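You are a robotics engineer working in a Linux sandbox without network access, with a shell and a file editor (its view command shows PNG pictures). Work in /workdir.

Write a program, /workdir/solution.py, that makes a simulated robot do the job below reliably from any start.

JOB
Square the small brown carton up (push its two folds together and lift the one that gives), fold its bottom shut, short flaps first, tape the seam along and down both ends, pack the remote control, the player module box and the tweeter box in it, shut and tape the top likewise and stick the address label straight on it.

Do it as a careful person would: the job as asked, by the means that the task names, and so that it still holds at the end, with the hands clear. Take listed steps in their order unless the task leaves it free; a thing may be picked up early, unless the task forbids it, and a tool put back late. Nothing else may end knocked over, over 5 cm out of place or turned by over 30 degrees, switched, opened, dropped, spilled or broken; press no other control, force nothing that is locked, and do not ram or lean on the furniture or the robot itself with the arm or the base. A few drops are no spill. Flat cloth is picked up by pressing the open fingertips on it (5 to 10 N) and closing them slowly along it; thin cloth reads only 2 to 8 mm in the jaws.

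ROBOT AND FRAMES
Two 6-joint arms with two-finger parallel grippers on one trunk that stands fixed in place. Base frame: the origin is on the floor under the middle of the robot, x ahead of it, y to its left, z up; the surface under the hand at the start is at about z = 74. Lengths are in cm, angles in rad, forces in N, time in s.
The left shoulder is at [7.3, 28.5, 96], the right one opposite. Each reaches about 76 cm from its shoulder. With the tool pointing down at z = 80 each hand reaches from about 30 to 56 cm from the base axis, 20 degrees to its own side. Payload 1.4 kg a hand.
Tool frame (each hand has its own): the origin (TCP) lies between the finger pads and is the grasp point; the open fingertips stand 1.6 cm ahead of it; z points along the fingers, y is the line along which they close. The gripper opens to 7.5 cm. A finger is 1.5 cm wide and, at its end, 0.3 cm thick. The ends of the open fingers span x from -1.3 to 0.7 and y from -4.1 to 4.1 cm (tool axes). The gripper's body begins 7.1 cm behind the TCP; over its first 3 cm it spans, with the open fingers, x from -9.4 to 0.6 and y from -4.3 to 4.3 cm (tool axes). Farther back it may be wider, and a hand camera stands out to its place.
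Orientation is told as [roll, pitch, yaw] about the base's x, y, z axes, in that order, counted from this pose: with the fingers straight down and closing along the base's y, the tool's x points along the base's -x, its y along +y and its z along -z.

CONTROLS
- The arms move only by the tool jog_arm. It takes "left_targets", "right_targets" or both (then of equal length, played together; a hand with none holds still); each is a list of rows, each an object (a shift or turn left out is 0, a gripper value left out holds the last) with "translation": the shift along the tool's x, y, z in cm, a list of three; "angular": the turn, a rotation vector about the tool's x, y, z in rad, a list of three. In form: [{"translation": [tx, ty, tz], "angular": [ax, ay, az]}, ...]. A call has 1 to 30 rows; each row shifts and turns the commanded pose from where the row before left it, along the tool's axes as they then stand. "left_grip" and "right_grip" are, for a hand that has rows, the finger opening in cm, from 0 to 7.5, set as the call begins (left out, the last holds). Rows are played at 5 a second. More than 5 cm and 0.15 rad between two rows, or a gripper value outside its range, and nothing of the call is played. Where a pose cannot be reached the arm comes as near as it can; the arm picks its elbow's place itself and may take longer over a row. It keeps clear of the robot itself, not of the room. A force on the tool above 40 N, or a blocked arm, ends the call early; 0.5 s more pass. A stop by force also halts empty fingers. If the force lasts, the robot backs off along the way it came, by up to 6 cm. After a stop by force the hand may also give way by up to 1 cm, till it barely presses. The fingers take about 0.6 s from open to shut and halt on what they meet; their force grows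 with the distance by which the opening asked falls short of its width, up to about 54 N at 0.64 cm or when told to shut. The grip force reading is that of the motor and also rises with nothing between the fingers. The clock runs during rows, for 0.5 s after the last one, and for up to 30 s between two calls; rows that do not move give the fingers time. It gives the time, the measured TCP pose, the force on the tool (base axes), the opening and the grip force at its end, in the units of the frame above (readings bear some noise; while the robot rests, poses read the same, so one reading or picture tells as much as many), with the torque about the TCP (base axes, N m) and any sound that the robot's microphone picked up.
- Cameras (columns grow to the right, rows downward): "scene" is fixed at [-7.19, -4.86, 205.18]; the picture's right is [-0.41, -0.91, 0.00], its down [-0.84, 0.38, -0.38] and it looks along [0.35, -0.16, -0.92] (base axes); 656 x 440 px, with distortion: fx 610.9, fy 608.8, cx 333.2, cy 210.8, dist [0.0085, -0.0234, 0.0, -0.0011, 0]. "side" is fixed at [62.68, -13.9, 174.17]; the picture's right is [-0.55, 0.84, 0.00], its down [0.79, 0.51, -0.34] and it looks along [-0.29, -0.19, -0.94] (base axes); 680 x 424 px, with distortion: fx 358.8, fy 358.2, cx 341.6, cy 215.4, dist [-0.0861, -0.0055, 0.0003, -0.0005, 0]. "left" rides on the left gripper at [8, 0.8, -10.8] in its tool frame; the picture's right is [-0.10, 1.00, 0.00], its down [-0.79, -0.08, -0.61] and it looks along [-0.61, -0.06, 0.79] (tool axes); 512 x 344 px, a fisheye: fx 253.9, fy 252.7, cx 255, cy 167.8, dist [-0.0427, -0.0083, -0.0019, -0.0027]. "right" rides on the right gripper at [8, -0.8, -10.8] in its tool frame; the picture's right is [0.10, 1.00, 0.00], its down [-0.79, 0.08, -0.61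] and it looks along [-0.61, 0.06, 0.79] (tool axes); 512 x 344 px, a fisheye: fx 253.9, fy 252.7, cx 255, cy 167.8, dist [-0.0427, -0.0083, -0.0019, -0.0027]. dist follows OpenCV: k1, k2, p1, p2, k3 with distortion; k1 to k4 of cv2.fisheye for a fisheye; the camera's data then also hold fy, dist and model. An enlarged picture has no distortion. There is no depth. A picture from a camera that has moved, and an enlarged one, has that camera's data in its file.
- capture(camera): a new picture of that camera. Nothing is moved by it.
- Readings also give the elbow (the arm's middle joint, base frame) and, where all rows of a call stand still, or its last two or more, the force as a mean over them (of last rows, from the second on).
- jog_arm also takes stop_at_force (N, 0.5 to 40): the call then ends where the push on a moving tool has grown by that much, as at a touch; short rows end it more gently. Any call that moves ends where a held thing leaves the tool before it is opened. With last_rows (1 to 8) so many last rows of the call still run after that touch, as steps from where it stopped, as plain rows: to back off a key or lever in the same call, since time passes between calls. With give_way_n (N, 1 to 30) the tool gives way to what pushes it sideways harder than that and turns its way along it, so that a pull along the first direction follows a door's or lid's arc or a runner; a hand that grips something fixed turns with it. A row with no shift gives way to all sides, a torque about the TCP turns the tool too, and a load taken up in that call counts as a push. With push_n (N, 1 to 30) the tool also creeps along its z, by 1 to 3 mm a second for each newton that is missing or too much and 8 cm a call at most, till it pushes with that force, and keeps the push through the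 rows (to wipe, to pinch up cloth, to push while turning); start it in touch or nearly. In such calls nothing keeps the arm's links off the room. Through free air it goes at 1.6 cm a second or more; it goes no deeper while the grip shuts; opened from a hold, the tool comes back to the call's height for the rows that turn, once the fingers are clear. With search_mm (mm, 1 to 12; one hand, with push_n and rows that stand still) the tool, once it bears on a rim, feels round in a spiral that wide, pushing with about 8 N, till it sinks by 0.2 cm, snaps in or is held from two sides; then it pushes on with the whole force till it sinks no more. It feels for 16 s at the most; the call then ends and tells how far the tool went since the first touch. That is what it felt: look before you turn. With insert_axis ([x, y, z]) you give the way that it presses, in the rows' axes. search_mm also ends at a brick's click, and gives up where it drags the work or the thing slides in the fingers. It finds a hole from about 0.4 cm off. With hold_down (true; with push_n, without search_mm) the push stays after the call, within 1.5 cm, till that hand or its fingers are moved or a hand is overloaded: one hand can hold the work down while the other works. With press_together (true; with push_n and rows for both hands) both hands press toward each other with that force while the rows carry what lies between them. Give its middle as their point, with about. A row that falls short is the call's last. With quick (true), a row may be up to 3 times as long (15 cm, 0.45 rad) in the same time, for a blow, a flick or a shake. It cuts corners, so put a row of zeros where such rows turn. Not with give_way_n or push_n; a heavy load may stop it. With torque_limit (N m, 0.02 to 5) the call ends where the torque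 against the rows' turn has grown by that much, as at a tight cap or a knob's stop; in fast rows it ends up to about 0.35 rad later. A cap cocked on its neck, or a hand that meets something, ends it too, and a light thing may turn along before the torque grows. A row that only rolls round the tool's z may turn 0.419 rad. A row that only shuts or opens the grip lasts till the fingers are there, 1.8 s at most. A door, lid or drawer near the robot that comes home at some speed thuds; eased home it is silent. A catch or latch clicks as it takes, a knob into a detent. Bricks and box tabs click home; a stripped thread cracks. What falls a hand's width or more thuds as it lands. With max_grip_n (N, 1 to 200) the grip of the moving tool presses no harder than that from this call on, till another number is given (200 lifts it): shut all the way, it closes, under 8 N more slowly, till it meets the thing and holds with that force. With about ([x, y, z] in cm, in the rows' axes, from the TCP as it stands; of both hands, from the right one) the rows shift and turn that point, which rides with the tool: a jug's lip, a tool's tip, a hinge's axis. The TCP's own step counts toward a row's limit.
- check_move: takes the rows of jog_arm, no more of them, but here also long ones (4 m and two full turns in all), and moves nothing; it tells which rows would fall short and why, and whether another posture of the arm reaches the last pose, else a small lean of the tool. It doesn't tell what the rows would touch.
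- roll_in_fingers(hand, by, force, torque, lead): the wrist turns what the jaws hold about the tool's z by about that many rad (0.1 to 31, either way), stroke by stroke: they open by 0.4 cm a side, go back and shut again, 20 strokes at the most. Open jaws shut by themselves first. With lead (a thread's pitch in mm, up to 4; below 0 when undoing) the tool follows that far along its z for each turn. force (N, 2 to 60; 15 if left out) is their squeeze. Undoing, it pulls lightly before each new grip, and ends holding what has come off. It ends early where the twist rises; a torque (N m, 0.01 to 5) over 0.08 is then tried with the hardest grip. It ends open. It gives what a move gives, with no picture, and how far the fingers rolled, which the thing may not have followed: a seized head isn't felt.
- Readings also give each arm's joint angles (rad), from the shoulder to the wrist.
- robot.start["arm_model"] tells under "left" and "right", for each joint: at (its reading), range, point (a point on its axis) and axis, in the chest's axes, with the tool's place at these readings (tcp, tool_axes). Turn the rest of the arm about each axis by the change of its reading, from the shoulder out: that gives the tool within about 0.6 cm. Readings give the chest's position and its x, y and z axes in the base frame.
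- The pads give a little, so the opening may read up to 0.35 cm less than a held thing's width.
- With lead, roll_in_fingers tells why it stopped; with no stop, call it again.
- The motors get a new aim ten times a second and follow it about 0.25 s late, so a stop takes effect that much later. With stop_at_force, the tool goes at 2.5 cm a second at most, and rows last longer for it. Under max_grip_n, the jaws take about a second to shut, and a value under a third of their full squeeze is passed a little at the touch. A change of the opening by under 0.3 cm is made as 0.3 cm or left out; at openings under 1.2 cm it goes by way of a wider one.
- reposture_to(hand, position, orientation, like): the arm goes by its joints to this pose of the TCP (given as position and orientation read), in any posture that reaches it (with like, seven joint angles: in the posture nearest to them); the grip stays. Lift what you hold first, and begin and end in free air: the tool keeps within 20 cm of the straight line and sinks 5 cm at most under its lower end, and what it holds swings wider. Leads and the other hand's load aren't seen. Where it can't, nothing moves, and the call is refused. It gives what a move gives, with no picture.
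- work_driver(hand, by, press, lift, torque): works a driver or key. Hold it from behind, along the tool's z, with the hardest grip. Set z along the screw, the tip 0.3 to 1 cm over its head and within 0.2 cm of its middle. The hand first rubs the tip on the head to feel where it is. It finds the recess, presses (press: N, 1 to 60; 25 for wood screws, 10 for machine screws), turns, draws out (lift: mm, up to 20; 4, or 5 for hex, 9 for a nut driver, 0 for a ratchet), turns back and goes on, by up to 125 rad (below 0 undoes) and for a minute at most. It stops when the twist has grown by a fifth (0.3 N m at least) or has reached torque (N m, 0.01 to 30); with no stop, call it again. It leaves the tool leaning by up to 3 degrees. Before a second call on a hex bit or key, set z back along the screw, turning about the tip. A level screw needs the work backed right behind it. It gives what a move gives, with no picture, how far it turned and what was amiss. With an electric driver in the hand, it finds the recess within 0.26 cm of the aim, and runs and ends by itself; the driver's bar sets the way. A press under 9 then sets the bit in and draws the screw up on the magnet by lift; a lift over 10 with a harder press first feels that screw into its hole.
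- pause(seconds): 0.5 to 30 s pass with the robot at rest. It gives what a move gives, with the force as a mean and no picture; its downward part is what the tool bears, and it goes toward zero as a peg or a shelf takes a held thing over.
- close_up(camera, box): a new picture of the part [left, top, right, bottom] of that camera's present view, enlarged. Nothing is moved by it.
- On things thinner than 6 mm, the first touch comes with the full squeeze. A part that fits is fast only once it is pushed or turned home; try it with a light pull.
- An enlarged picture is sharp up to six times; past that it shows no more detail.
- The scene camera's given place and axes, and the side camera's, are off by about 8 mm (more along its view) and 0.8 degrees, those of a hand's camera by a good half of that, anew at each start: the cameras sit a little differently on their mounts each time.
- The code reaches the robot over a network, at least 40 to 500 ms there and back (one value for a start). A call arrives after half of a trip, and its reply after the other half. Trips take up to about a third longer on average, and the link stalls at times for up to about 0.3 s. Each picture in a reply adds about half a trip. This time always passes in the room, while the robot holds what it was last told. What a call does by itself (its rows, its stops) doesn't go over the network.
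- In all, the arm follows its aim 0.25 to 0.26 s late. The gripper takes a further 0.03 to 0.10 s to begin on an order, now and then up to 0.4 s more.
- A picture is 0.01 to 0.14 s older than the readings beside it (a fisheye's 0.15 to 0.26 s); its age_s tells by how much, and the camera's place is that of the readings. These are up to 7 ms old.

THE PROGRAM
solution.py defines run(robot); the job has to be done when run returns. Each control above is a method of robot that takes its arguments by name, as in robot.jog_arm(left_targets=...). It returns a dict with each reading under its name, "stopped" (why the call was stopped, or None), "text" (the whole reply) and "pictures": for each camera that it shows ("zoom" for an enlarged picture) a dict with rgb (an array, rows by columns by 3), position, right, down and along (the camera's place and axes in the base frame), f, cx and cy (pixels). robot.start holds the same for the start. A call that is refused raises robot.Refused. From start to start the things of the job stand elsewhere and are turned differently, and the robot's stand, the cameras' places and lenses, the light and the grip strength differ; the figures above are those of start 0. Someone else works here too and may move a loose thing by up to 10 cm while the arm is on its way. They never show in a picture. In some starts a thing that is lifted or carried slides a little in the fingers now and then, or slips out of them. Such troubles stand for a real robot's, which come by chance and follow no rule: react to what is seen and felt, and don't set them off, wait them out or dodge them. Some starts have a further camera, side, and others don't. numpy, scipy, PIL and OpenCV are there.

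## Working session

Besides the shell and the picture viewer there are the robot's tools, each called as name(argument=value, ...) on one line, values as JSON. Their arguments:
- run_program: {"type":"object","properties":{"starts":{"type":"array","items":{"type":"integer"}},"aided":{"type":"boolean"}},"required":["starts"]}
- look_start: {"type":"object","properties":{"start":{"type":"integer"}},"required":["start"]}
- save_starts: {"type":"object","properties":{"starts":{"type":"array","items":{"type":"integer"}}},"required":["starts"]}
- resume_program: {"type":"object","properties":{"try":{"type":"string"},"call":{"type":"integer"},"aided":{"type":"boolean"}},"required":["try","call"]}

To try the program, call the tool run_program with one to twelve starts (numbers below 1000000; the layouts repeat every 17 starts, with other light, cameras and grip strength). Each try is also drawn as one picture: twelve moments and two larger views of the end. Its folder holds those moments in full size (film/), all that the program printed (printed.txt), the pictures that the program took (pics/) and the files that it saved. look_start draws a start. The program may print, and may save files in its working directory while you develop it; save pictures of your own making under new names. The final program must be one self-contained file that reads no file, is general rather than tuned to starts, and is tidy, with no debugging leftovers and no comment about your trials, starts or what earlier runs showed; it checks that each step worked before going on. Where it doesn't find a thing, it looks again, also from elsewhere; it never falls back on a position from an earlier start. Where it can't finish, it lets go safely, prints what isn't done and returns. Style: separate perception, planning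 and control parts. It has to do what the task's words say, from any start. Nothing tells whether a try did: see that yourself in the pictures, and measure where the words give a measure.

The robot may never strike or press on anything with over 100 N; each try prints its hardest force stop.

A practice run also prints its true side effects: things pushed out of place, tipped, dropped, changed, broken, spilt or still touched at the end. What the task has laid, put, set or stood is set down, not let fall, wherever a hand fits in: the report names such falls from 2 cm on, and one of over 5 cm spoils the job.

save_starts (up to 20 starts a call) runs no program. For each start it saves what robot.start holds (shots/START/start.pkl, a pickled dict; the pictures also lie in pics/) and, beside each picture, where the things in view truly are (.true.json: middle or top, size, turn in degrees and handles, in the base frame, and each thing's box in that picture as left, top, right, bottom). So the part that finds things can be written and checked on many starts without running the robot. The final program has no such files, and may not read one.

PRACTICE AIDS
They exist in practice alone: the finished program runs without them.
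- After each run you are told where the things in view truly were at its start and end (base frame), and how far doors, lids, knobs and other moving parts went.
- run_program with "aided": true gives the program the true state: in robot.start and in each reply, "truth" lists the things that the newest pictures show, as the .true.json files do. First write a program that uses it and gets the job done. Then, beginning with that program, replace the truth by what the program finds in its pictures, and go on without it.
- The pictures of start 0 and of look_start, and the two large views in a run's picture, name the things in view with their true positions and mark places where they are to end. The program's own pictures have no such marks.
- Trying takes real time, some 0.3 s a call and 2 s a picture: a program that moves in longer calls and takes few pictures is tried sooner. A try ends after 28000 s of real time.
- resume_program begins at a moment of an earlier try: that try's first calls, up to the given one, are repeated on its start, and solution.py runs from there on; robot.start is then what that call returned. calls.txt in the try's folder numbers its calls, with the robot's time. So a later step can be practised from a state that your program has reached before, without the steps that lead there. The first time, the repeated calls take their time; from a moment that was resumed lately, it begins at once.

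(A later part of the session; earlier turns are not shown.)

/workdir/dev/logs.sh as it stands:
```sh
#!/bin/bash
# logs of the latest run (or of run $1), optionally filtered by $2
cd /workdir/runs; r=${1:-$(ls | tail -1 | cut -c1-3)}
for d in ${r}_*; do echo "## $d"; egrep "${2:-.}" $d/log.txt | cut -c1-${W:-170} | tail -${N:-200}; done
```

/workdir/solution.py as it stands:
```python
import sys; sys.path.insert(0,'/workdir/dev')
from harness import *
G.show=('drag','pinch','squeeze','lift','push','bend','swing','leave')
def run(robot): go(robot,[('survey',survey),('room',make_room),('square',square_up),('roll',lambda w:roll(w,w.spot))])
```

```bash
cd /workdir && cat dev/harness.py dev/ed.py dev/fake.py; W=200 N=45 dev/logs.sh 047
```

```text
"""dev wrapper: logging, truth, checkpoints"""
import sys,pickle,time,os,traceback,builtins; sys.dont_write_bytecode=True
import sol; from sol import *
np.set_printoptions(precision=1,suppress=True,linewidth=250)
D=np.radians; DEG=np.degrees
class G: n=0; truth={}; fresh={}; work=None; step=''; clock=0; keep=True; out=None; verbose=False
def log(*a):
    s=' '.join(f'{x:.2f}' if isinstance(x,(float,np.floating)) else str(x) for x in a)
    s=' '.join(s.replace('[ ','[').replace('[ ','[').replace(' ]',']').replace('. ',' ').replace('.]',']').split())
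    builtins.print(f'{G.n} {s}',file=G.out or open('log.txt','a'))
class Proxy:
    def __init__(s,robot): s.r=robot; s.start=robot.start; s.Refused=robot.Refused; s.note(robot.start)
    def __getstate__(s): return {'r':None}
    def note(s,r):
        G.clock=r.get('clock',G.clock)
        if r.get('truth'): G.fresh={t['name'].replace('small brown carton','C').strip():t for t in r.get('truth',[])}; G.truth.update(G.fresh)
    def call(s,name,k):
        G.n+=1; r=getattr(s.r,name)(**k); s.note(r)
        extra=[l for l in r.get('text','').splitlines() if l.strip() and not l.startswith(('clock','left_','right_','chest','left joints','right joints','truth','truly'))]
        if extra and name not in('capture','close_up'): log('TEXT',' / '.join(extra)[:200])
        if name=='jog_arm':
            a=G.work.arms; pickle.dump((G.n,G.step,dict(a.commands),dict(a.aims),{k:v for k,v in r.items() if k not in('pictures','text','truth')},list(a.loads),[h for h in HANDS if h+'_targets' in k]),open('hist.pkl','ab')); pickle.dump((G.n,G.fresh),open('truth.pkl','ab'))
        return r
    def jog_arm(s,**k): return s.call('jog_arm',k)
    def capture(s,**k): return s.call('capture',k)
    def close_up(s,**k): return s.call('close_up',k)
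    def check_move(s,**k): return s.call('check_move',k)
_pic=Eyes._picture
def _picture(self,camera,data):
    p=_pic(self,camera,data); p.n=G.n
    if G.keep:
        d=dict(data); d['rgb']=cv2.imencode('.png',data['rgb'])[1]
        pickle.dump(dict(n=G.n,step=G.step,camera=camera,data=d,readings={k:v for k,v in self.arms.readings.items() if k not in('pictures','text','truth')},loads=p.loads,truth=dict(G.truth),fresh=list(G.fresh)),open('obs.pkl','ab'))
    return p
Eyes._picture=_picture
TN={'tape gun':('red tape gun',0,2),'label':('address label',90,1),'remote control':('remote control',90,1),'player module box':('player module box',0,1),'tweeter box':('tweeter box',0,.5)}
def angles():
    nm=lambda k:''.join('K' if w=='back' else w[0].upper() if i==0 else w[0] for i,w in enumerate(k.split()[1:3]))
    return ' '.join(f"{nm(k)}{t['now']:.0f}" for k,t in sorted(G.fresh.items()) if 'now' in t and k.startswith('C ') and abs(t['now'])>2.5 and 'back wall' not in k and 'left wall' not in k and not('wall' in k and abs(t['now']-91)<2))
def tube(T=None):
    T=T or G.truth; c=lambda k:np.array(T['C '+k]['centre'])
    u=unit(c('right wall')-c('left wall')); w=-unit(np.array(T['C right wall']['axis'])); n=unit(np.cross(u,w)); P=at((c('right wall')+c('left wall'))/2); P[:3,:3]=np.column_stack([np.cross(w,n),w,n]); return P
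def off(world,name,place=None):
    P=world.place(name) if place is None else place
    if name=='carton' and 'C right wall' in G.truth: T=tube(); c,a,per=origin(T),heading(T),1
    elif name in TN and TN[name][0] in G.truth: t=G.truth[TN[name][0]]; c,a,per=np.array(t['centre']),D(t['yaw']+TN[name][1]),TN[name][2]
    else: return np.zeros(3)
    return np.r_[(origin(P)-c)[:2],DEG(wrap(heading(P)-a,per*np.pi))]
_rec=sol.recognise; _fc=sol.fit_carton
def _recognise(world,name,guess,pictures,cal,doubt=1.3):
    ok=_rec(world,name,guess,pictures,cal,doubt)
    if name!='carton':
        e=off(world,name) if ok else None
        if not ok or norm(e[:2])>.8 or abs(e[2])>5 or G.verbose: log('see',name[:5],e)
    return ok
def _fit_carton(world,carton,pictures,cal,doubt=1.3):
    c,e=_fc(world,carton,pictures,cal,doubt); o=off(world,'carton',c.foot)
    if G.keep: pickle.dump((G.n,G.step,[getattr(p,'n',0) for p in pictures],carton,doubt,world,cal,c,e.support,o),open('fits.pkl','ab'))
    if e.support<.5 or norm(o[:2])>.6 or abs(o[2])>2.5 or G.verbose: log('fit',''.join(p.camera[:2] for p in pictures),e.support,o,f'sh{DEG(c.shear):.0f}')
    return c,e
sol.recognise=_recognise; sol.fit_carton=_fit_carton
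def report(name,hands=HANDS):
    a=G.work.arms; R=attitude(G.work.world.carton.foot)
    if 'C right wall' in G.truth: T=tube(); s=[origin(T)-TABLE_Z*Z,f'y{DEG(heading(T)):.0f} r{DEG(np.arctan2(-T[2,1],T[2,2])):.0f}']
    else: s=[]
    log(name,*s,angles(),*[x for h in hands for x in (h[0],rotate(inverse(R),apply(a.pose(h),TIP)-apply(a.aims[h].pose,TIP)))])
def _play(self,stages,**paces):
    for name,pace in paces.items():
        self.arms.move(stages[name],pace)
        if name in G.show or 'all' in G.show: report(name,stages[name])
Work.play=_play; G.show=()
def mark(name):
    w=G.work; r=w.arms.readings; w.arms.readings={k:v for k,v in r.items() if k!='pictures'}
    pickle.dump((G.n,w,G.truth),open(f'state_{name}.pkl','wb')); log(f'== {name} t={G.clock:.0f} cpu={time.process_time():.0f}')
def begin(robot,frm=None):
    p=Proxy(robot)
    if frm:
        G.n,w,t=pickle.load(open(f'/workdir/runs/{frm[0]}/state_{frm[1]}.pkl','rb')); G.truth={**t,**G.truth}; w.arms.robot=w.eyes.robot=p
    else: w=Work(p)
    G.work=w; G.robot=p; return w
def go(robot,steps,frm=None):
    try:
        w=begin(robot,frm)
        for name,f in steps:
            G.step=name; mark(name); f(w)
        mark('end')
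    except Exception as e:
        tb=[f for f in traceback.extract_tb(e.__traceback__) if 'harness' not in f.filename]
        log('FAIL',type(e).__name__,str(e)[:150],' '.join(f'{f.name}:{f.lineno}' for f in tb[-6:]))
        mark('fail')
def sub(f,a,b,c=1):
    f=f if '/' in f else __import__('glob').glob('/workdir/src/'+f+'*.py')[0]
    s=open(f).read(); assert a in s,(f,a); open(f,'w').write(s.replace(a,b) if c==0 else s.replace(a,b,c))
def cut(f,a,b,new):
    """replace from a up to (not including) b"""
    f=f if '/' in f else __import__('glob').glob('/workdir/src/'+f+'*.py')[0]
    s=open(f).read(); i=s.index(a); j=s.index(b,i+1) if b else len(s); open(f,'w').write(s[:i]+new+s[j:])
"""kinematic dry run"""
import sys,os,runpy; sys.path.insert(0,'/workdir/dev')
from harness import *
class Fake:
    class Refused(Exception): pass
    def __init__(s,n):
        s.start=pickle.load(open(f'/workdir/shots/{n}/start.pkl','rb')); s.start['truth']=list(pickle.load(open('/workdir/tmp/M.pkl','rb'))[n%17].values())
        s.r={k:v for k,v in s.start.items() if k!='pictures'}; s.r['stopped']=None; s.r['text']=''
        s.T={h:read_pose(s.r,h) for h in HANDS}
    def jog_arm(s,**k):
        for h in s.T:
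            rows=k.get(h+'_targets',[]); assert len(rows)<=30
            for r in rows:
                assert np.linalg.norm(r['translation'])<=5 and np.linalg.norm(r['angular'])<=.15,r
                s.T[h]=s.T[h]@twist(np.r_[r['translation'],r['angular']])
            if h+'_grip' in k: assert rows and 0<=k[h+'_grip']<=7.5; s.r[h+'_grip_width']=k[h+'_grip']
            s.r[h+'_position']=list(origin(s.T[h])); s.r[h+'_orientation']=list(Rotation.from_matrix((s.T[h]@inverse(posture()))[:3,:3]).as_euler('xyz'))
        s.r['clock']+=.8+.2*max(len(k.get(h+'_targets',[])) for h in HANDS)
        return dict(s.r)
    def capture(s,camera): s.r['clock']+=.45; return {'pictures':{camera:s.start['pictures'][camera]},'stopped':None}
    def close_up(s,camera,box): s.r['clock']+=.45; return {'pictures':{'zoom':s.start['pictures'][camera]},'stopped':None}
if __name__=='__main__':
    os.makedirs('/workdir/tmp/dry',exist_ok=True); os.chdir('/workdir/tmp/dry'); os.system('rm -f *.pkl')
    G.keep=False; G.out=sys.stdout; G.dry=True; time.sleep=lambda s:None
    W=pickle.load(open('/workdir/tmp/worlds.pkl','rb'))
    import harness
    def _survey(w): w.world.__dict__.update(W[G.start%17].__dict__)
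    harness.survey=sol.survey=_survey; Work.glance=lambda s,n:True; sol.fit_held=lambda sh,c,t,held,*a:held
    def _judge(s,*o,**k): s.world.carton=o[0]; return 0
    Work.judge=_judge; harness.report=lambda *a:0; Eyes.watch=lambda *a:[]; Eyes.take=lambda *a:[]
    _grip=Arms.grip; _ap=Work.approach
    def ap(s,name,*a,**k): G.name=name; return _ap(s,name,*a,**k)
    def grip(s,o,force=200):
        _grip(s,{h:v or (GOODS[G.name][0][1] if G.name in GOODS else 2.2 if G.name=='tape gun' else .2) for h,v in o.items()},force); s.sounds+=['heard: rip','heard: snap']
    Arms.grip=grip; Work.approach=ap
    g=runpy.run_path('/workdir/solution.py')
    for n in sys.argv[1:]: print('--',n); G.n=0; G.start=int(n); g['run'](Fake(int(n)))
## 047_start0
0 == survey t=0 cpu=1
27 == room t=39 cpu=8
57 FAIL Trouble the remote control is not in the hand make_room:2050 set_aside:2033 pick_up:2025
57 == fail t=97 cpu=14
## 047_start2
0 == survey t=0 cpu=1
27 == room t=34 cpu=8
45 drag [30.1 -5.5 0.7] y-81 r0 l [-1.6 -1.8 0.3] r [-1.1 -0.5 0.1]
46 leave [30.3 -5.8 0.6] y-81 r0 l [0.1 -0.3 0] r [0 0.2 -0.1]
50 == square t=59 cpu=15
57 pinch [31.7 -8.2 1.3] y-96 r0 l [-0.2 -0.1 0.1] r [0.4 0.2 -0.1]
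58 TEXT stops so far: 1 / stopped in row 16 (right hand): the arm was blocked (hand on something outside); the commanded pose is now the measured one
58 FAIL Trouble a move was stopped (stopped in row 16 (right hand): the arm was blocked (hand on something outside); the commanded pose is now the measured one) square_up:2072 move:1739 _play:1813
58 == fail t=71 cpu=16
## 047_start4
0 == survey t=0 cpu=1
27 == room t=37 cpu=8
43 drag [32.4 -26.1 0.6] y-128 r0 l [-0.6 1.8 1.2] r [-0.4 0.3 0.1]
44 leave [32.3 -26.1 0.6] y-128 r0 l [-0.3 0.2 -0.1] r [0.1 -0.2 -0.1]
48 fit leriscsi 0.76 [1.5 0.2 29.9] sh2
53 fit leriscsi 0.75 [1.6 0.3 29.9] sh2
64 drag [32 -26.1 0.6] y-128 r0 l [0.2 2.3 0.9] r [-0.3 0.6 0.1]
65 leave [31.6 -26.2 0.6] y-128 r0 l [-0.1 0.1 -0.3] r [0.1 -0 0.1]
69 fit leriscsi 0.76 [1.5 0.1 33.4] sh2
69 == square t=75 cpu=17
76 pinch [33.3 -26 1.5] y-95 r0 l [-0.7 -0.2 -0.1] r [0.3 -0 0.1]
77 TEXT stops so far: 1 / stopped in row 17 (right hand): the arm was blocked; the commanded pose is now the measured one
77 FAIL Trouble a move was stopped (stopped in row 17 (right hand): the arm was blocked; the commanded pose is now the measured one) square_up:2072 move:1739 _play:1813
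77 == fail t=88 cpu=18
## 047_start7
11 TEXT head pan, tilt: [-0.321, 1.107]
13 TEXT head pan, tilt: [-0.321, 1.107]
15 TEXT head pan, tilt: [-0.321, 1.107]
17 TEXT head pan, tilt: [-0.321, 1.107]
19 TEXT head pan, tilt: [-0.321, 1.107]
21 TEXT head pan, tilt: [-0.321, 1.107]
27 == room t=35 cpu=8
28 TEXT head pan, tilt: [-0.321, 1.107]
32 TEXT head pan, tilt: [-0.321, 1.107]
33 TEXT head pan, tilt: [-0.321, 1.107]
34 TEXT head pan, tilt: [-0.321, 1.107]
35 TEXT head pan, tilt: [-0.321, 1.107]
36 TEXT head pan, tilt: [-0.321, 1.107]
37 TEXT head pan, tilt: [-0.321, 1.107]
38 TEXT head pan, tilt: [-0.321, 1.107]
39 TEXT head pan, tilt: [-0.321, 1.107]
43 see remot [0.9 0.2 1.1]
44 TEXT head pan, tilt: [-0.321, 1.107]
45 TEXT head pan, tilt: [-0.321, 1.107]
46 TEXT head pan, tilt: [-0.321, 1.107]
47 TEXT head pan, tilt: [-0.321, 1.107]
48 TEXT head pan, tilt: [-0.321, 1.107]
49 TEXT head pan, tilt: [-0.321, 1.107]
50 TEXT head pan, tilt: [-0.321, 1.107]
51 TEXT head pan, tilt: [-0.321, 1.107]
52 TEXT head pan, tilt: [-0.321, 1.107]
67 TEXT head pan, tilt: [-0.321, 1.107]
68 TEXT head pan, tilt: [-0.321, 1.107]
68 drag l [0.9 0.2 0.1] r [1.5 -1 -0.2]
69 TEXT head pan, tilt: [-0.321, 1.107]
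69 leave l [-0.2 0.1 0.2] r [0.1 -0.1 -0.1]
74 TEXT head pan, tilt: [-0.321, 1.107]
88 TEXT head pan, tilt: [-0.321, 1.107]
89 TEXT head pan, tilt: [-0.321, 1.107]
89 drag l [0.9 -0.7 0.2] r [1.1 -2.7 0.1]
90 TEXT head pan, tilt: [-0.321, 1.107]
90 leave l [-0 -0.1 0.1] r [-0 0.1 0.1]
94 == square t=121 cpu=26
95 TEXT head pan, tilt: [-0.321, 1.107]
100 TEXT head pan, tilt: [-0.321, 1.107]
101 TEXT head pan, tilt: [-0.321, 1.107]
101 pinch [29.9 -18.6 1.3] y-97 r0 l [-0.1 -0.1 0] r [0.1 -0.1 0]
102 TEXT head pan, tilt: [-0.321, 1.107] / stops so far: 1 / stopped in row 15 (right hand): the arm was blocked (hand on something outside); the commanded pose is now the measured one
102 FAIL Trouble a move was stopped (stopped in row 15 (right hand): the arm was blocked (hand on something outside); the commanded pose is now the measured one) square_up:2072 move:1739 _play:1813
102 == fail t=134 cpu=27
```

```bash
cd /workdir && cat src/c3_fit.py src/c4_eyes.py src/c5_things.py
```

```text
# =============================================================================
# Perception: fitting the outline of a thing to pictures
# =============================================================================

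ERRORS = len(Calibration.DOUBT)
HAND_SHAKE, FIXED_SHAKE = np.array([.12] * 3 + [.004] * 3), np.array([.08] * 3 + [.0003] * 3)
EDGE_NOISE = 2.5
COLOUR_STEP = np.float32([.12, .03, .16])


@dataclass
class Model:
    """A thing's boxes as a function of some values, and its colour."""
    boxes: callable
    colour: str
    inner_edges: float = 0.


@dataclass
class Estimate:
    """The calibration's errors followed by a thing's values, with their joint certainty.

    The support is the share of the outline in view that was found in the pictures.
    """
    mean: np.ndarray
    certainty: np.ndarray
    support: float = 0.
    edges: int = 0

    @staticmethod
    def guess(calibration, values, doubt):
        return Estimate(np.r_[calibration.errors, values],
                        block_diag(calibration.certainty, np.diag(np.asarray(doubt, float) ** -2)))

    @property
    def values(self):
        return self.mean[ERRORS:]

    @property
    def doubt(self):
        return np.sqrt(np.diag(np.linalg.inv(self.certainty)))[ERRORS:]


def leading(certainty, count):
    """The certainty of the first values alone."""
    return np.linalg.inv(np.linalg.inv(certainty)[:count, :count])


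def contours(boxes, eye):
    """Points on the edges that bound the boxes as seen from the eye: their box, their place in it, the way out."""
    found = []
    for number, (size, seen_from) in enumerate(zip(boxes.sizes, apply(inverse(boxes.poses), eye))):
        for axis in np.flatnonzero(size > 1.5):
            along, one, two = np.roll(np.eye(3), -axis, 0)
            count = int(size[axis] ** .8 * 1.4)
            for faces in product((one, -one), (two, -two)):
                corner = sum(faces) * size / 2
                if ((seen_from - corner) @ faces[0] > 0) != ((seen_from - corner) @ faces[1] > 0):
                    out = (seen_from - corner) @ one * two - (seen_from - corner) @ two * one
                    found += [(number, corner + along * size[axis] * ((step + .5) / count - .5), out * (out @ sum(faces)), along)
                              for step in range(count)]
    numbers, places, outward, along = map(np.array, zip(*found))
    return numbers, places, rotate(boxes.poses[numbers], unit(outward)), rotate(boxes.poses[numbers], along)


class Outline:
    """Points of a thing's outline in a picture, each with the likeliest edges on a line across it."""

    def __init__(self, picture, model, boxes, obstacles):
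        self.picture, self.colour = picture, model.colour
        eye = origin(picture.pose)
        numbers, places, outward, along = contours(boxes, eye)
        points = apply(boxes.poses[numbers], places)
        outer = ~boxes.hide(eye, eye + 3 * (points + .04 * outward - eye)) & ~boxes.hide(eye, eye + 3 * (points + .7 * outward - eye))
        weights = np.where(outer, 1., model.inner_edges)
        used = (weights > 0) & picture.shows(points + .04 * outward + .05 * unit(eye - points), obstacles + boxes)
        self.numbers, self.places, self.outer, self.weights = numbers[used], places[used], outer[used], weights[used]
        self.pixels = picture.project(points[used])
        self.normals = unit(picture.project((points + .1 * along)[used]) - self.pixels)[:, ::-1] * [1, -1]
        self.normals *= np.sign((self.normals * (picture.project((points + .1 * outward)[used]) - self.pixels)).sum(1))[:, None]

    def offsets(self, cameras, poses):
        """How far out, in pixels, the points come to lie for other poses of the camera or of the boxes."""
        points = apply((self.picture.pose @ inverse(cameras))[..., None, :, :], apply(poses[..., self.numbers, :, :], self.places))
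        return ((self.picture.project(points) - self.pixels) * self.normals).sum(-1)

    def edges(self, reach):
        """The offsets and the strengths of the three best edges within reach of each point."""
        lines = self.pixels[:, None] + np.arange(-reach - 4, reach + 5)[:, None] * self.normals[:, None]
        aside = self.normals[:, None, ::-1] * [2, -2]
        colours = sum(cv2.remap(self.picture.colours, np.float32(lines + side * aside), None, cv2.INTER_LINEAR)
                      for side in (-1, 0, 1)) / 3
        step = norm((colours[:, 2:-4] - colours[:, 4:-2]) / COLOUR_STEP)
        before, step, after = step[:, :-2], step[:, 1:-1], step[:, 2:]
        alike = likeness((colours[:, :-2] + colours[:, 1:-1] + colours[:, 2:]) / 3, self.colour)
        strengths = (alike[:, :-6] * (1 - np.where(self.outer, .85, 0)[:, None] * alike[:, 6:]) * step ** 2 / (step ** 2 + .3)
                     * (step > np.maximum(before, after)) * pick(self.picture.valid, lines[:, 4:-4]))
        offsets = np.arange(-reach, reach + 1) + np.clip((after - before) / (4 * step - 2 * before - 2 * after + 1e-9), -.5, .5)
        best = np.argsort(-strengths, 1)[:, :3]
        return np.take_along_axis(offsets, best, 1), np.take_along_axis(strengths, best, 1) * self.weights[:, None]


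def align(slopes, offsets, strengths, centre, certainty, blur):
    """The change of the unknowns that best lays the points on their edges, its certainty, and each point's support."""
    def nearest(changes, width, some=slice(None)):
        misses = offsets[some] - (changes @ slopes[some].T)[..., None]
        supports = strengths[some] * np.exp(-np.float32(misses / width) ** 2 / 2)
        best = supports.argmax(-1)[..., None]
        return np.take_along_axis(misses, best, -1)[..., 0], np.take_along_axis(supports, best, -1)[..., 0]

    def merit(changes, width, skip=1):
        strain = ((changes - centre) @ certainty * (changes - centre)).sum(1)
        return nearest(changes, width, slice(None, None, skip))[1].sum(1) * skip - .5 * strain

    changes = np.zeros((1, len(centre)))
    if blur > 3:
        spread = np.linalg.cholesky(np.linalg.inv(certainty))
        _, effects, ways = np.linalg.svd(slopes @ spread, full_matrices=False)
        ways = ways[effects > effects[0] / 7] @ spread.T
        trials = centre + 1.2 * np.random.default_rng(0).normal(size=(1500, len(ways))) @ ways
        changes = np.vstack([changes, trials[np.argsort(-merit(trials, blur, len(slopes) // 200 + 1))[:10]]])
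    for width in np.geomspace(blur, 1.5, 7):
        misses, supports = nearest(changes, width)
        weighted = np.swapaxes(slopes * supports[..., None], 1, 2) / EDGE_NOISE ** 2
        gained = certainty + weighted @ slopes
        pull = weighted @ misses[..., None] + ((centre - changes) @ certainty)[..., None]
        changes = changes + np.linalg.solve(gained, pull)[..., 0]
    best = np.argmax(merit(changes, 2.))
    return changes[best], gained[best], nearest(changes[best], 2.)[1]


def fit(model, pictures, prior, obstacles=Boxes(), start=None):
    """Improve an estimate by pictures. Without a start that is close already, search as far as its doubt goes."""
    known = len(prior.mean)
    shakes = np.concatenate([HAND_SHAKE if picture.camera in HANDS else FIXED_SHAKE for picture in pictures])
    centre, certainty = np.r_[prior.mean, 0 * shakes], block_diag(prior.certainty, np.diag(shakes ** -2))
    unknowns = np.r_[prior.mean if start is None else start, 0 * shakes]
    for sweep in range(3):
        values, nudge = unknowns[ERRORS:known], 1e-4
        boxes = model.boxes(*values)
        nudged = np.array([model.boxes(*other).poses for other in values + nudge * np.eye(len(values))])
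        found, blur = [], 2.5
        for number, picture in enumerate(pictures):
            shake = known + 6 * number + np.arange(6)
            picture.place(Calibration(unknowns[:ERRORS]), unknowns[shake])
            outline = Outline(picture, model, boxes, obstacles)
            if len(outline.pixels) < 5:
                continue
            columns = np.r_[Calibration.PART[picture.camera], shake]
            cameras = np.array([Calibration(other[:ERRORS]).camera_pose(picture) @ twist(other[shake])
                                for other in unknowns + nudge * np.eye(len(unknowns))[columns]])
            slopes = np.zeros((len(outline.pixels), len(unknowns)))
            slopes[:, columns] = outline.offsets(cameras, boxes.poses).T / nudge
            slopes[:, ERRORS:known] = outline.offsets(picture.pose, nudged).T / nudge
            reach = 7
            if sweep == 0 and start is None:
                doubt = np.sqrt((slopes @ np.linalg.inv(certainty) * slopes).sum(1).mean())
                reach, blur = int(np.clip(3.5 * doubt, 7, 70)), max(blur, min(doubt / 3, 6))
            found.append((slopes, *outline.edges(reach), outline.outer))
        if not found:
            return replace(prior, support=0., edges=0)
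        slopes, offsets, strengths, outer = map(np.concatenate, zip(*found))
        change, gained, supports = align(slopes, offsets, strengths, centre - unknowns, certainty, blur)
        unknowns = unknowns + change
    return Estimate(unknowns[:known], leading(gained, known), supports[outer].sum() / (outer.sum() + 3), outer.sum())


def find_mount(calibration, pictures):
    """Learn how a hand's camera sits from where its pictures show the tips of the open fingers."""
    picture, hand = pictures[0], pictures[0].camera
    tips = vec(.68, [-3.9, 3.9], 1.6)

    def expected(errors):
        trial = Calibration(errors)
        tool = trial.arm(hand).pose(picture.joints[hand])
        return picture.project(apply(picture.pose @ inverse(trial.camera_pose(picture)) @ tool, tips))

    red = cv2.GaussianBlur(np.percentile([picture.rgb[..., 0] for picture in pictures], 70, axis=0), (0, 0), .7)
    pixels, seen = expected(calibration.errors), []
    for column, row in pixels.astype(int):
        window = red[row - 25:row + 45, column - 30:column + 30]
        parts = ndimage.label(window < (np.percentile(window[-10:], 20) + np.median(window[:30])) / 2)[0]
        rows, columns = np.nonzero(parts == np.argmax(np.bincount(parts[-1], minlength=2)[1:]) + 1)
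        if len(rows) < 100 or rows[0] == 0:
            return
        seen.append([column - 30 + columns[rows < rows[0] + 2].mean(), row - 25.5 + rows[0]])
    slopes = np.array([(expected(errors) - pixels).ravel() for errors in calibration.errors + 1e-4 * np.eye(ERRORS)]) / 1e-4
    calibration.certainty = calibration.certainty + slopes @ slopes.T
    calibration.errors = calibration.errors + np.linalg.solve(calibration.certainty, slopes @ (seen - pixels).ravel())


# =============================================================================
# Perception: taking pictures, and what is known of the room
# =============================================================================

GAZE = unit(vec(-.41, 0, .91))


class Eyes:
    def __init__(self, robot, arms, calibration):
        self.robot, self.arms, self.calibration = robot, arms, calibration
        self.first = {camera: self._picture(camera, data) for camera, data in robot.start['pictures'].items()}
        self.fixed = [camera for camera in self.first if camera not in HANDS]

    def take(self, *cameras):
        time.sleep(.25)
        return [self._picture(camera, self.robot.capture(camera=camera)['pictures'][camera]) for camera in cameras]

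    def zoom(self, point, radius):
        """Enlarged pictures of what the fixed cameras see around a point."""
        pictures = []
        for camera in self.fixed:
            whole = self.first[camera]
            half = radius * whole.focal / norm(point - origin(whole.pose))
            box = np.clip(whole.project(point) + [-half, half], 0, whole.valid.shape[::-1]).astype(int)
            if np.min(box[1] - box[0]) >= 20:
                pictures.append(self._picture(camera, self.robot.close_up(camera=camera, box=box.ravel().tolist())['pictures']['zoom']))
        return pictures

    def watch(self, point, radius):
        """Pictures of a point from the hands' cameras that face it, and from the fixed ones."""
        facing = [hand for hand in HANDS if unit(apply(inverse(self.arms.pose(hand)), point) - Calibration.LENS) @ GAZE > .55]
        return self.take(*facing) + self.zoom(point, radius)

    def _picture(self, camera, data):
        loads = {hand: self.arms.load_balls(hand) for hand in HANDS}
        return Picture(camera, data, self.arms.readings, self.calibration, loads)


class World:
    """Where the things were last seen, and which of them are in a hand."""

    def __init__(self):
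        self.table = self.depth = self.carton = None
        self.places, self.held, self.clutter = {}, set(), Boxes()

    def place(self, name):
        return self.carton.foot if name == 'carton' else self.places[name]

    def walls(self):
        return Boxes(self.table @ at([[-10, 0, 50], [0, self.depth + 10, 50]]), [[20, 400, 200], [400, 20, 200]])

    def inset(self, points):
        """How far points are from the table's edges, negative beyond them."""
        along, deep, _ = np.moveaxis(apply(inverse(self.table), points), -1, 0)
        return np.minimum(along, np.minimum(deep, self.depth - deep))

    def obstacles(self, *without):
        boxes = self.walls() + self.clutter
        if self.carton and 'carton' not in without:
            boxes += self.carton.boxes()
        for name, place in self.places.items():
            if name not in without and name not in self.held:
                boxes += bulk(name, place)
        return boxes


# =============================================================================
# Perception: recognising the things
# =============================================================================

def gun_shape(pose):
    """The red parts of the gun: its hub and its handle."""
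    hub = Boxes(pose @ at(HUB) @ turn(Z, np.arange(6) * np.pi / 6), [[2 * HUB_RADIUS, 1.93, .1]] * 6)
    return hub + Boxes(pose @ shift(-8.95, HANDLE_Y, -.55), [12.9, 2.1, 2.8])


# For each thing: its pattern, its colour, and its boxes of that colour as a function of its place.
LOOKS = {'leaflet': (LEAFLET_PATTERN, 'white', lambda foot: standing(foot @ turn(X, -LEAFLET_LEAN), LEAFLET)),
         'tape gun': (GUN_PATTERN, 'red', lambda foot: gun_shape(foot @ GUN_LYING)),
         'label': (LABEL_PATTERN, 'white', lambda foot: standing(foot @ shift(z=LABEL_Z), LABEL)),
         **{name: (goods_pattern(name), colour, partial(standing, size=size)) for name, (size, colour) in GOODS.items()}}
ALL_YAWS = np.arange(48) * np.pi / 24


def find_table(world, pictures):
    """Find the table with the walls along it, and roughly the leaflet that stands at its back."""
    world.table, world.depth = Overview(pictures).table()
    along, deep, _ = np.moveaxis(apply(inverse(world.table), MAP), -1, 0)
    place, score = Overview(pictures).match(LEAFLET_PATTERN, heading(world.table) + span(-.25, .25, .05),
                                            (deep > 25) & (deep < 56) & (along > 20))
    if score > .15:
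        world.places['leaflet'] = on_table(*place)
        world.table, world.depth = Overview(pictures, bulk('leaflet', world.places['leaflet'])).table()


def find_clutter(world, pictures):
    """Boxes over whatever else lies on the table."""
    obstacles = world.obstacles()
    odd = (Overview(pictures, obstacles).evidence('brown', 1) < -.4) & (world.inset(MAP) > 4) & ((obstacles + TRUNK).gap(MAP) > 8)
    cells = [(MAP[rows, columns][0, 0], MAP[rows, columns][-1, -1])
             for rows, columns in ndimage.find_objects(ndimage.label(ndimage.binary_opening(odd, np.ones((2, 2))))[0])]
    return Boxes([at((low + high) / 2 + 2 * Z) for low, high in cells], [high - low + [2, 2, 4] for low, high in cells])


def search(world, name, pictures):
    """Where on the table a thing is likeliest, or None."""
    obstacles = world.obstacles(name)
    free = (world.inset(MAP) > 1) & (obstacles.gap(MAP + Z) > 1)
    if name != 'carton':
        pattern, yaws = LOOKS[name][0], ALL_YAWS
    elif world.carton.shear < .2:
        pattern, yaws = FLAT_PATTERN, heading(world.table) + span(-1.2, 1.2, .05)
    else:
        height = round(world.carton.height)
        pattern = [('card', height, patch(LENGTH, WIDTH), 1), ('card', height, rim(LENGTH + 8, WIDTH + 12), -.5)]
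        yaws = world.carton.yaw + span(-.4, .4, .2)
    place, score = Overview(pictures, obstacles).match(pattern, yaws, free)
    return on_table(*place) if score > .2 else None


def recognise(world, name, guess, pictures, calibration, doubt=1.3):
    """Fit a thing's outline near a guessed place, and note where it is. Tells whether it was there."""
    if name == 'carton':
        carton, estimate = fit_carton(world, world.carton.placed(guess), pictures, calibration, doubt)
        if estimate.support > .4:
            world.carton = carton
        return estimate.support > .4
    _, colour, shape = LOOKS[name]
    estimate = fit(Model(lambda *place: shape(on_table(*place)), colour), pictures,
                   Estimate.guess(calibration, planar(guess), [doubt, doubt, doubt / 9]), world.obstacles(name))
    if estimate.support > .35:
        world.places[name] = on_table(*estimate.values)
    return estimate.support > .35


def fit_carton(world, carton, pictures, calibration, doubt=1.3):
    """The carton as the pictures show it, near what is expected, and the estimate of its place, shear and flaps."""
    def varied(x, y, yaw, shear, *flaps):
        return replace(carton, x=x, y=y, yaw=yaw, shear=shear, flaps=flaps)

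    flat = carton.shear < .1
    doubts = [doubt, doubt, doubt / 14, .005 if flat else .02 if carton.upright else .1]
    doubts += [.003 if flat else .03 + .12 * abs(np.sin(2 * angle)) for angle in carton.flaps]
    prior = Estimate.guess(calibration, [*planar(carton.foot), carton.shear, *carton.flaps], doubts)
    estimate = fit(Model(lambda *values: varied(*values).boxes(), 'card', 0 if flat else .3), pictures, prior, world.obstacles('carton'))
    return varied(*estimate.values), estimate


def calibrate(world, calibration, pictures):
    """Learn the errors of arms and cameras from many views of the flat carton. Tells whether enough of them agree."""
    model = Model(lambda x, y, yaw: Carton(x, y, yaw, shear=FLAT).boxes(), 'card')
    obstacles, agreeing = world.obstacles('carton'), []
    prior = estimate = Estimate.guess(calibration, planar(world.carton.foot), [2, 2, .1])
    for picture in pictures:
        better = fit(model, [picture], estimate, obstacles)
        if better.support > .4:
            estimate = better
            agreeing.append(picture)
    if any(sum(picture.camera == hand for picture in agreeing) < .7 * sum(picture.camera == hand for picture in pictures) for hand in HANDS):
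        return False
    estimate = fit(model, agreeing, prior, obstacles, estimate.mean)
    calibration.errors, calibration.certainty = estimate.mean[:ERRORS], leading(estimate.certainty, ERRORS)
    world.carton = Carton(*estimate.values, shear=FLAT)
    return True


def fit_held(shape, colour, tool, held, doubt, pictures, calibration, obstacles):
    """The pose of a thing in the tool's frame, which may have slid from what is expected, or None if it is not seen."""
    estimate = fit(Model(lambda *slip: shape(tool @ twist(np.array(slip)) @ held), colour), pictures,
                   Estimate.guess(calibration, np.zeros(6), doubt), obstacles)
    return twist(estimate.values) @ held if estimate.support > .35 else None
```

```bash
cd /workdir && cat src/d3_places.py; cat dev/data.py; ls runs/047_start2; cat runs/047_start2/calls.txt | tail -5 | cut -c1-200
```

```text
# =============================================================================
# Planning: where on the table to work
# =============================================================================

SHUT = (QUARTER,) * 4
OPEN = (0.,) * 4
ENOUGH = 2.2


def best_place(calibration, candidates, likings, plans, obstacles, enough=ENOUGH):
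    """The candidate with the best sum of its liking and of the least room that the plans for it leave."""
    best = -np.inf, None, None
    for number in np.argsort(-likings)[:400]:
        room = enough
        for ways in plans(candidates[number]):
            if worth(room) + likings[number] <= best[0]:
                break
            room = min(room, choose(calibration, ways, obstacles)[1])
        if worth(room) + likings[number] > best[0]:
            best = worth(room) + likings[number], candidates[number], room
    if best[1] is None or best[2] < -1.5:
        raise Trouble('there is no place with enough room')
    return best[1]


def work_zone(spot):
    """The part of the table that the carton and the hands need at the work spot."""
    return standing(spot @ shift(y=1), vec(33, 29, 20))


def squaring_zone(carton, goal):
    zone = standing(goal, vec(44, 10, 20))
    for foot in blend(carton.foot, goal, [.33, .67, 1]):
        zone += standing(foot, vec(35, 24.5, 20))
    return zone


def in_the_way(world, zone):
    return [name for name in GOODS if name in world.places and zone.gap(bulk(name, world.places[name]).rim_points()).min() < .1]


def work_spot(calibration, world):
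    """Where both hands can turn, shut and tape the carton."""
    def plans(spot):
        lying = Carton(0, 0, 0).placed(spot)
        upended = replace(lying, upright=True, flaps=SHUT + OPEN)
        yield rolling(upended, spot @ shift(y=3))
        yield rolling(lying, spot)
        yield rolling(upended.rolled().placed(spot @ shift(y=3)), spot)
        for shut in (replace(upended, flaps=SHUT + SHUT), upended):
            yield taping(shut, gun_grip(GUN_TILT))
            yield creasing(shut.folded({NEAR: 0}))
            yield tucking(shut.folded(dict(enumerate(OPEN))))
            yield closing_far(shut.folded({FAR: 0}))
            yield sliding(shut, spot @ turn(Z, .8), 0)

    x, y, yaw = grid(span(28, 44, 2), span(-24, 0, 2), np.radians(span(-105, -80, 5)))
    spots, obstacles = on_table(x, y, yaw), world.obstacles('carton', *GOODS)
    rims = apply(spots[:, None], ring(12.5, 13, vec()) + Z)
    inset = world.inset(rims).min(1)
    fits = (inset > 0) & (obstacles.gap(rims).min(1) > 1)
    likings = .2 * np.minimum(inset, 5) - .04 * abs(x - 39) - .02 * abs(y + 12) - 2 * abs(yaw + 1.62)
    likings = likings[fits] - [.3 * len(in_the_way(world, work_zone(spot))) for spot in spots[fits]]
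    return best_place(calibration, spots[fits], likings, plans, obstacles)


def squaring_spot(calibration, world, spot):
    """Where the flat carton is to lie so that both its folds are in reach, and the work spot is near."""
    carton = world.carton

    def plans(goal):
        yield squeezing(carton.placed(goal))
        yield bending(replace(carton, shear=.6).placed(goal @ shift(-1.2)))

    along, across, yaw = grid(span(-2, 14, 2), span(-6, 6, 2), np.radians(span(-40, 10, 10)))
    goals, obstacles = spot @ turn(Z, yaw) @ shift(along, across), world.obstacles('carton', *GOODS)
    rims = np.array([passing(carton.boxes().rim_points(), carton.foot, blend(carton.foot, goal, [1, .67, .33])) for goal in goals])
    fits = (world.inset(rims).min(1) > -3) & (obstacles.gap(rims).min(1) > 1)
    likings = -.04 * np.hypot(along - 7, across) - 1.2 * abs(yaw)
    likings = likings[fits] - [.3 * len(in_the_way(world, squaring_zone(carton, goal) + work_zone(spot))) for goal in goals[fits]]
    return best_place(calibration, goals[fits], likings, plans, obstacles)


def siding(calibration, world, name, zone, upright):
    """A hand that can move a thing out of a zone, and a place for it; if so asked, one to take it from straight above."""
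    place, size, obstacles = world.places[name], GOODS[name][0], world.obstacles(name)
    rooms = {hand: choose(calibration, carrying(hand, name, place, place), obstacles)[1] for hand in HANDS}
    hands = [hand for hand in HANDS if rooms[hand] >= min(max(rooms.values()), 1)]

    def plans(choice):
        yield carrying(choice[0], name, place, choice[1])
        if upright:
            yield grasping(choice[0], name, choice[1])

    goals = on_table(*grid(span(21, 69, 3), span(-54, 42, 3), span(0, 2.6, .52)))
    rims = apply(goals[:, None], patch(*size[:2])[::5] + Z)
    room = np.minimum(np.minimum(obstacles.gap(rims), world.inset(rims) - 1), zone.gap(rims) + 1.5).min(1)
    goals, room = goals[room > 2], room[room > 2]
    likings = np.concatenate([.5 * np.minimum(room, 5) - .01 * distance(place, goals)[0]
                              - .1 * abs(norm((origin(goals) - SHOULDER[hand])[:, :2]) - 40) for hand in hands])
    return best_place(calibration, list(product(hands, goals)), likings, plans, obstacles, min(max(rooms.values()), ENOUGH))


def gun_stand(calibration, world, zone):
    """Where the gun can lie, near its place, so that the hand can take it the way that taping needs."""
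    place = world.places['tape gun']

    def plans(goal):
        yield taking_gun(goal)
        yield shifting_gun(place, goal)

    x, y, yaw = grid(span(-8, 16, 4), span(-16, 4, 4), span(-2, 2, .25))
    goals = shift(x, y) @ place @ at(HUB) @ turn(Z, yaw) @ at(-HUB)
    rims, obstacles = passing(bulk('tape gun', place).rim_points(), place, [goals]), world.obstacles('tape gun')
    fits = np.minimum((obstacles + zone + TRUNK).gap(rims), world.inset(rims)).min(1) > 1
    likings = -.04 * np.hypot(x, y) - .4 * abs(yaw) - .5 * (np.hypot(x, y) + abs(yaw) > 0)
    return best_place(calibration, goals[fits], likings[fits], plans, obstacles)
import sys,pickle,json,glob,time,os; sys.path.insert(0,'/workdir/dev'); sys.dont_write_bytecode=True
from sol import *
np.set_printoptions(precision=2,suppress=True,linewidth=200)
D=np.radians
M=pickle.load(open('/workdir/tmp/M.pkl','rb'))
def tpose(t): return at(t['centre'])@turn(Z,D(t['yaw']))
def true_flat(n):
    t=M[n%17]['small brown carton inside']; p=apply(at(t['top'])@turn(Z,D(t['yaw'])),vec(7,4.2)); return Carton(p[0],p[1],D(t['yaw']),False,FLAT)
def start_pics(n,cal=None):
    s=pickle.load(open(f'/workdir/shots/{n}/start.pkl','rb')); cal=cal or Calibration()
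    return [Picture(c,d,s,cal) for c,d in s['pictures'].items()]
def montage(ims,cols,w,out='/workdir/tmp/a.png'):
    h=int(w*ims[0].shape[0]/ims[0].shape[1]); ims=[cv2.resize(i if i.ndim==3 else cv2.merge([i]*3),(w,h),interpolation=cv2.INTER_AREA) for i in ims]; ims+=[ims[0]*0]*(-len(ims)%cols)
    cv2.imwrite(out,np.vstack([np.hstack(ims[i:i+cols]) for i in range(0,len(ims),cols)])[...,::-1])
def u8(a,lo,hi): return np.uint8(np.clip((np.nan_to_num(a,nan=lo)-lo)/(hi-lo),0,1)*255)
def stream(f):
    with open(f,'rb') as g:
        while True:
            try: yield pickle.load(g)
            except EOFError: return
def load_obs(run,cal=None,keep=lambda o:True):
    cal=cal or Calibration(); out=[]
    for o in stream(f'/workdir/runs/{run}/obs.pkl'):
        if not keep(o): continue
        o['data']['rgb']=cv2.imdecode(o['data']['rgb'],1); p=Picture(o['camera'],o['data'],o['readings'],cal,o['loads']); p.n=o['n']; p.truth=o['truth']; p.fresh=o['fresh']; p.step=o['step']; p.zoomed='dist' not in o['data'] and o['data']['f']>700; out.append(p)
    return out,cal
def draw(p,model,values,obst=Boxes(),k=2,crop=True):
    o=Outline(p,model,model.boxes(*values),obst); im=cv2.resize(p.rgb,None,fx=k,fy=k,interpolation=cv2.INTER_CUBIC)
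    if len(o.pixels)<5: return im
    off,st=o.edges(7)
    for q,n,f,s,ou,w in zip(o.pixels,o.normals,off,st,o.outer,o.weights):
        sup=(s/w*np.exp(-f**2/8)).max(); cv2.circle(im,tuple(np.int32(((q+.5)*k-.5)*4)),5,(0,255,0 if ou else 255) if sup>.4 else (255,0,0 if ou else 255),-1,cv2.LINE_AA,2)
    if crop:
        lo,hi=o.pixels.min(0)*k,o.pixels.max(0)*k; c=(lo+hi)/2; r=max((hi-lo)[0]/2/1.3,(hi-lo)[1]/2)+15
        im=cv2.getRectSubPix(im,(int(2.6*r),int(2*r)),tuple(map(float,c)))
    return im
FLATM=Model(lambda x,y,yaw:Carton(x,y,yaw,shear=FLAT).boxes(),'card')
def true_cal(ps,n,cal):
    T=true_flat(n); tv=np.array([T.x,T.y,T.yaw]); use=[p for p in ps if p.zoomed][-2:]+[p for p in ps if p.camera in HANDS][2:12]
    c0=Calibration()
    for h in HANDS: find_mount(c0,[p for p in ps if p.camera==h][:6])
    prior=e=Estimate.guess(c0,tv,[.05,.05,.005])
    for p in use:
        f=fit(FLATM,[p],e)
        if f.support>.4: e=f
    e=fit(FLATM,use,prior,start=e.mean); cal.errors=e.mean[:ERRORS]; cal.certainty=leading(e.certainty,ERRORS)
    for p in ps:
        if p not in use: p.place(cal)
    return e,use
def wire(im,p,boxes,k=1,col=(0,255,0)):
    for P,s in zip(boxes.poses,boxes.sizes):
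        for a in range(3):
            for u,v in product((-.5,.5),repeat=2):
                q=np.zeros((30,3)); q[:,a]=np.linspace(-.5,.5,30); q[:,(a+1)%3]=u; q[:,(a+2)%3]=v; w=apply(P,q*s); w=w[unit(w-origin(p.pose))@p.pose[:3,2]>.35]
                if len(w)>1: cv2.polylines(im,[np.int32(p.project(w)*k)],False,col,1,cv2.LINE_AA)
    return im
def plan_view(w,extra=(),title='',k=3):
    im=np.full((120*k,150*k,3),255,np.uint8); px=lambda P:np.int32(np.c_[(55-P[:,1])*k,(92-P[:,0])*k])
    cv2.fillPoly(im,[px(apply(w.table,np.array([[0,0,0],[200,0,0],[200,w.depth,0],[0,w.depth,0]])))],(240,228,210))
    def box(B,col,t=-1):
        for P,s in zip(B.poses,B.sizes):
            h=cv2.convexHull(px(apply(P,np.array(list(product((-.5,.5),repeat=3)))*s))); cv2.drawContours(im,[h],-1,col,t)
    if w.carton: box(w.carton.boxes(),(205,170,110))
    for nme,p in w.places.items(): box(bulk(nme,p),{'le':(180,180,180),'ta':(220,40,40),'la':(60,60,90),'re':(0,0,0),'pl':(0,160,0),'tw':(0,0,230)}[nme[:2]])
    box(TRUNK,(90,90,90),1)
    for B,col in extra: box(B,col,1)
    cv2.putText(im,str(title),(5,20),0,.6,(0,0,0),2); return im
calls.txt
film
film.png
fits.pkl
hist.pkl
log.txt
obs.pkl
pics
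printed.txt
solution.py
state_fail.pkl
state_room.pkl
state_square.pkl
state_survey.pkl
truth.pkl
54 63.2 s close_up
55 63.4 s close_up
56 64.7 s jog_arm
57 67.7 s jog_arm
58 71.4 s jog_arm
```

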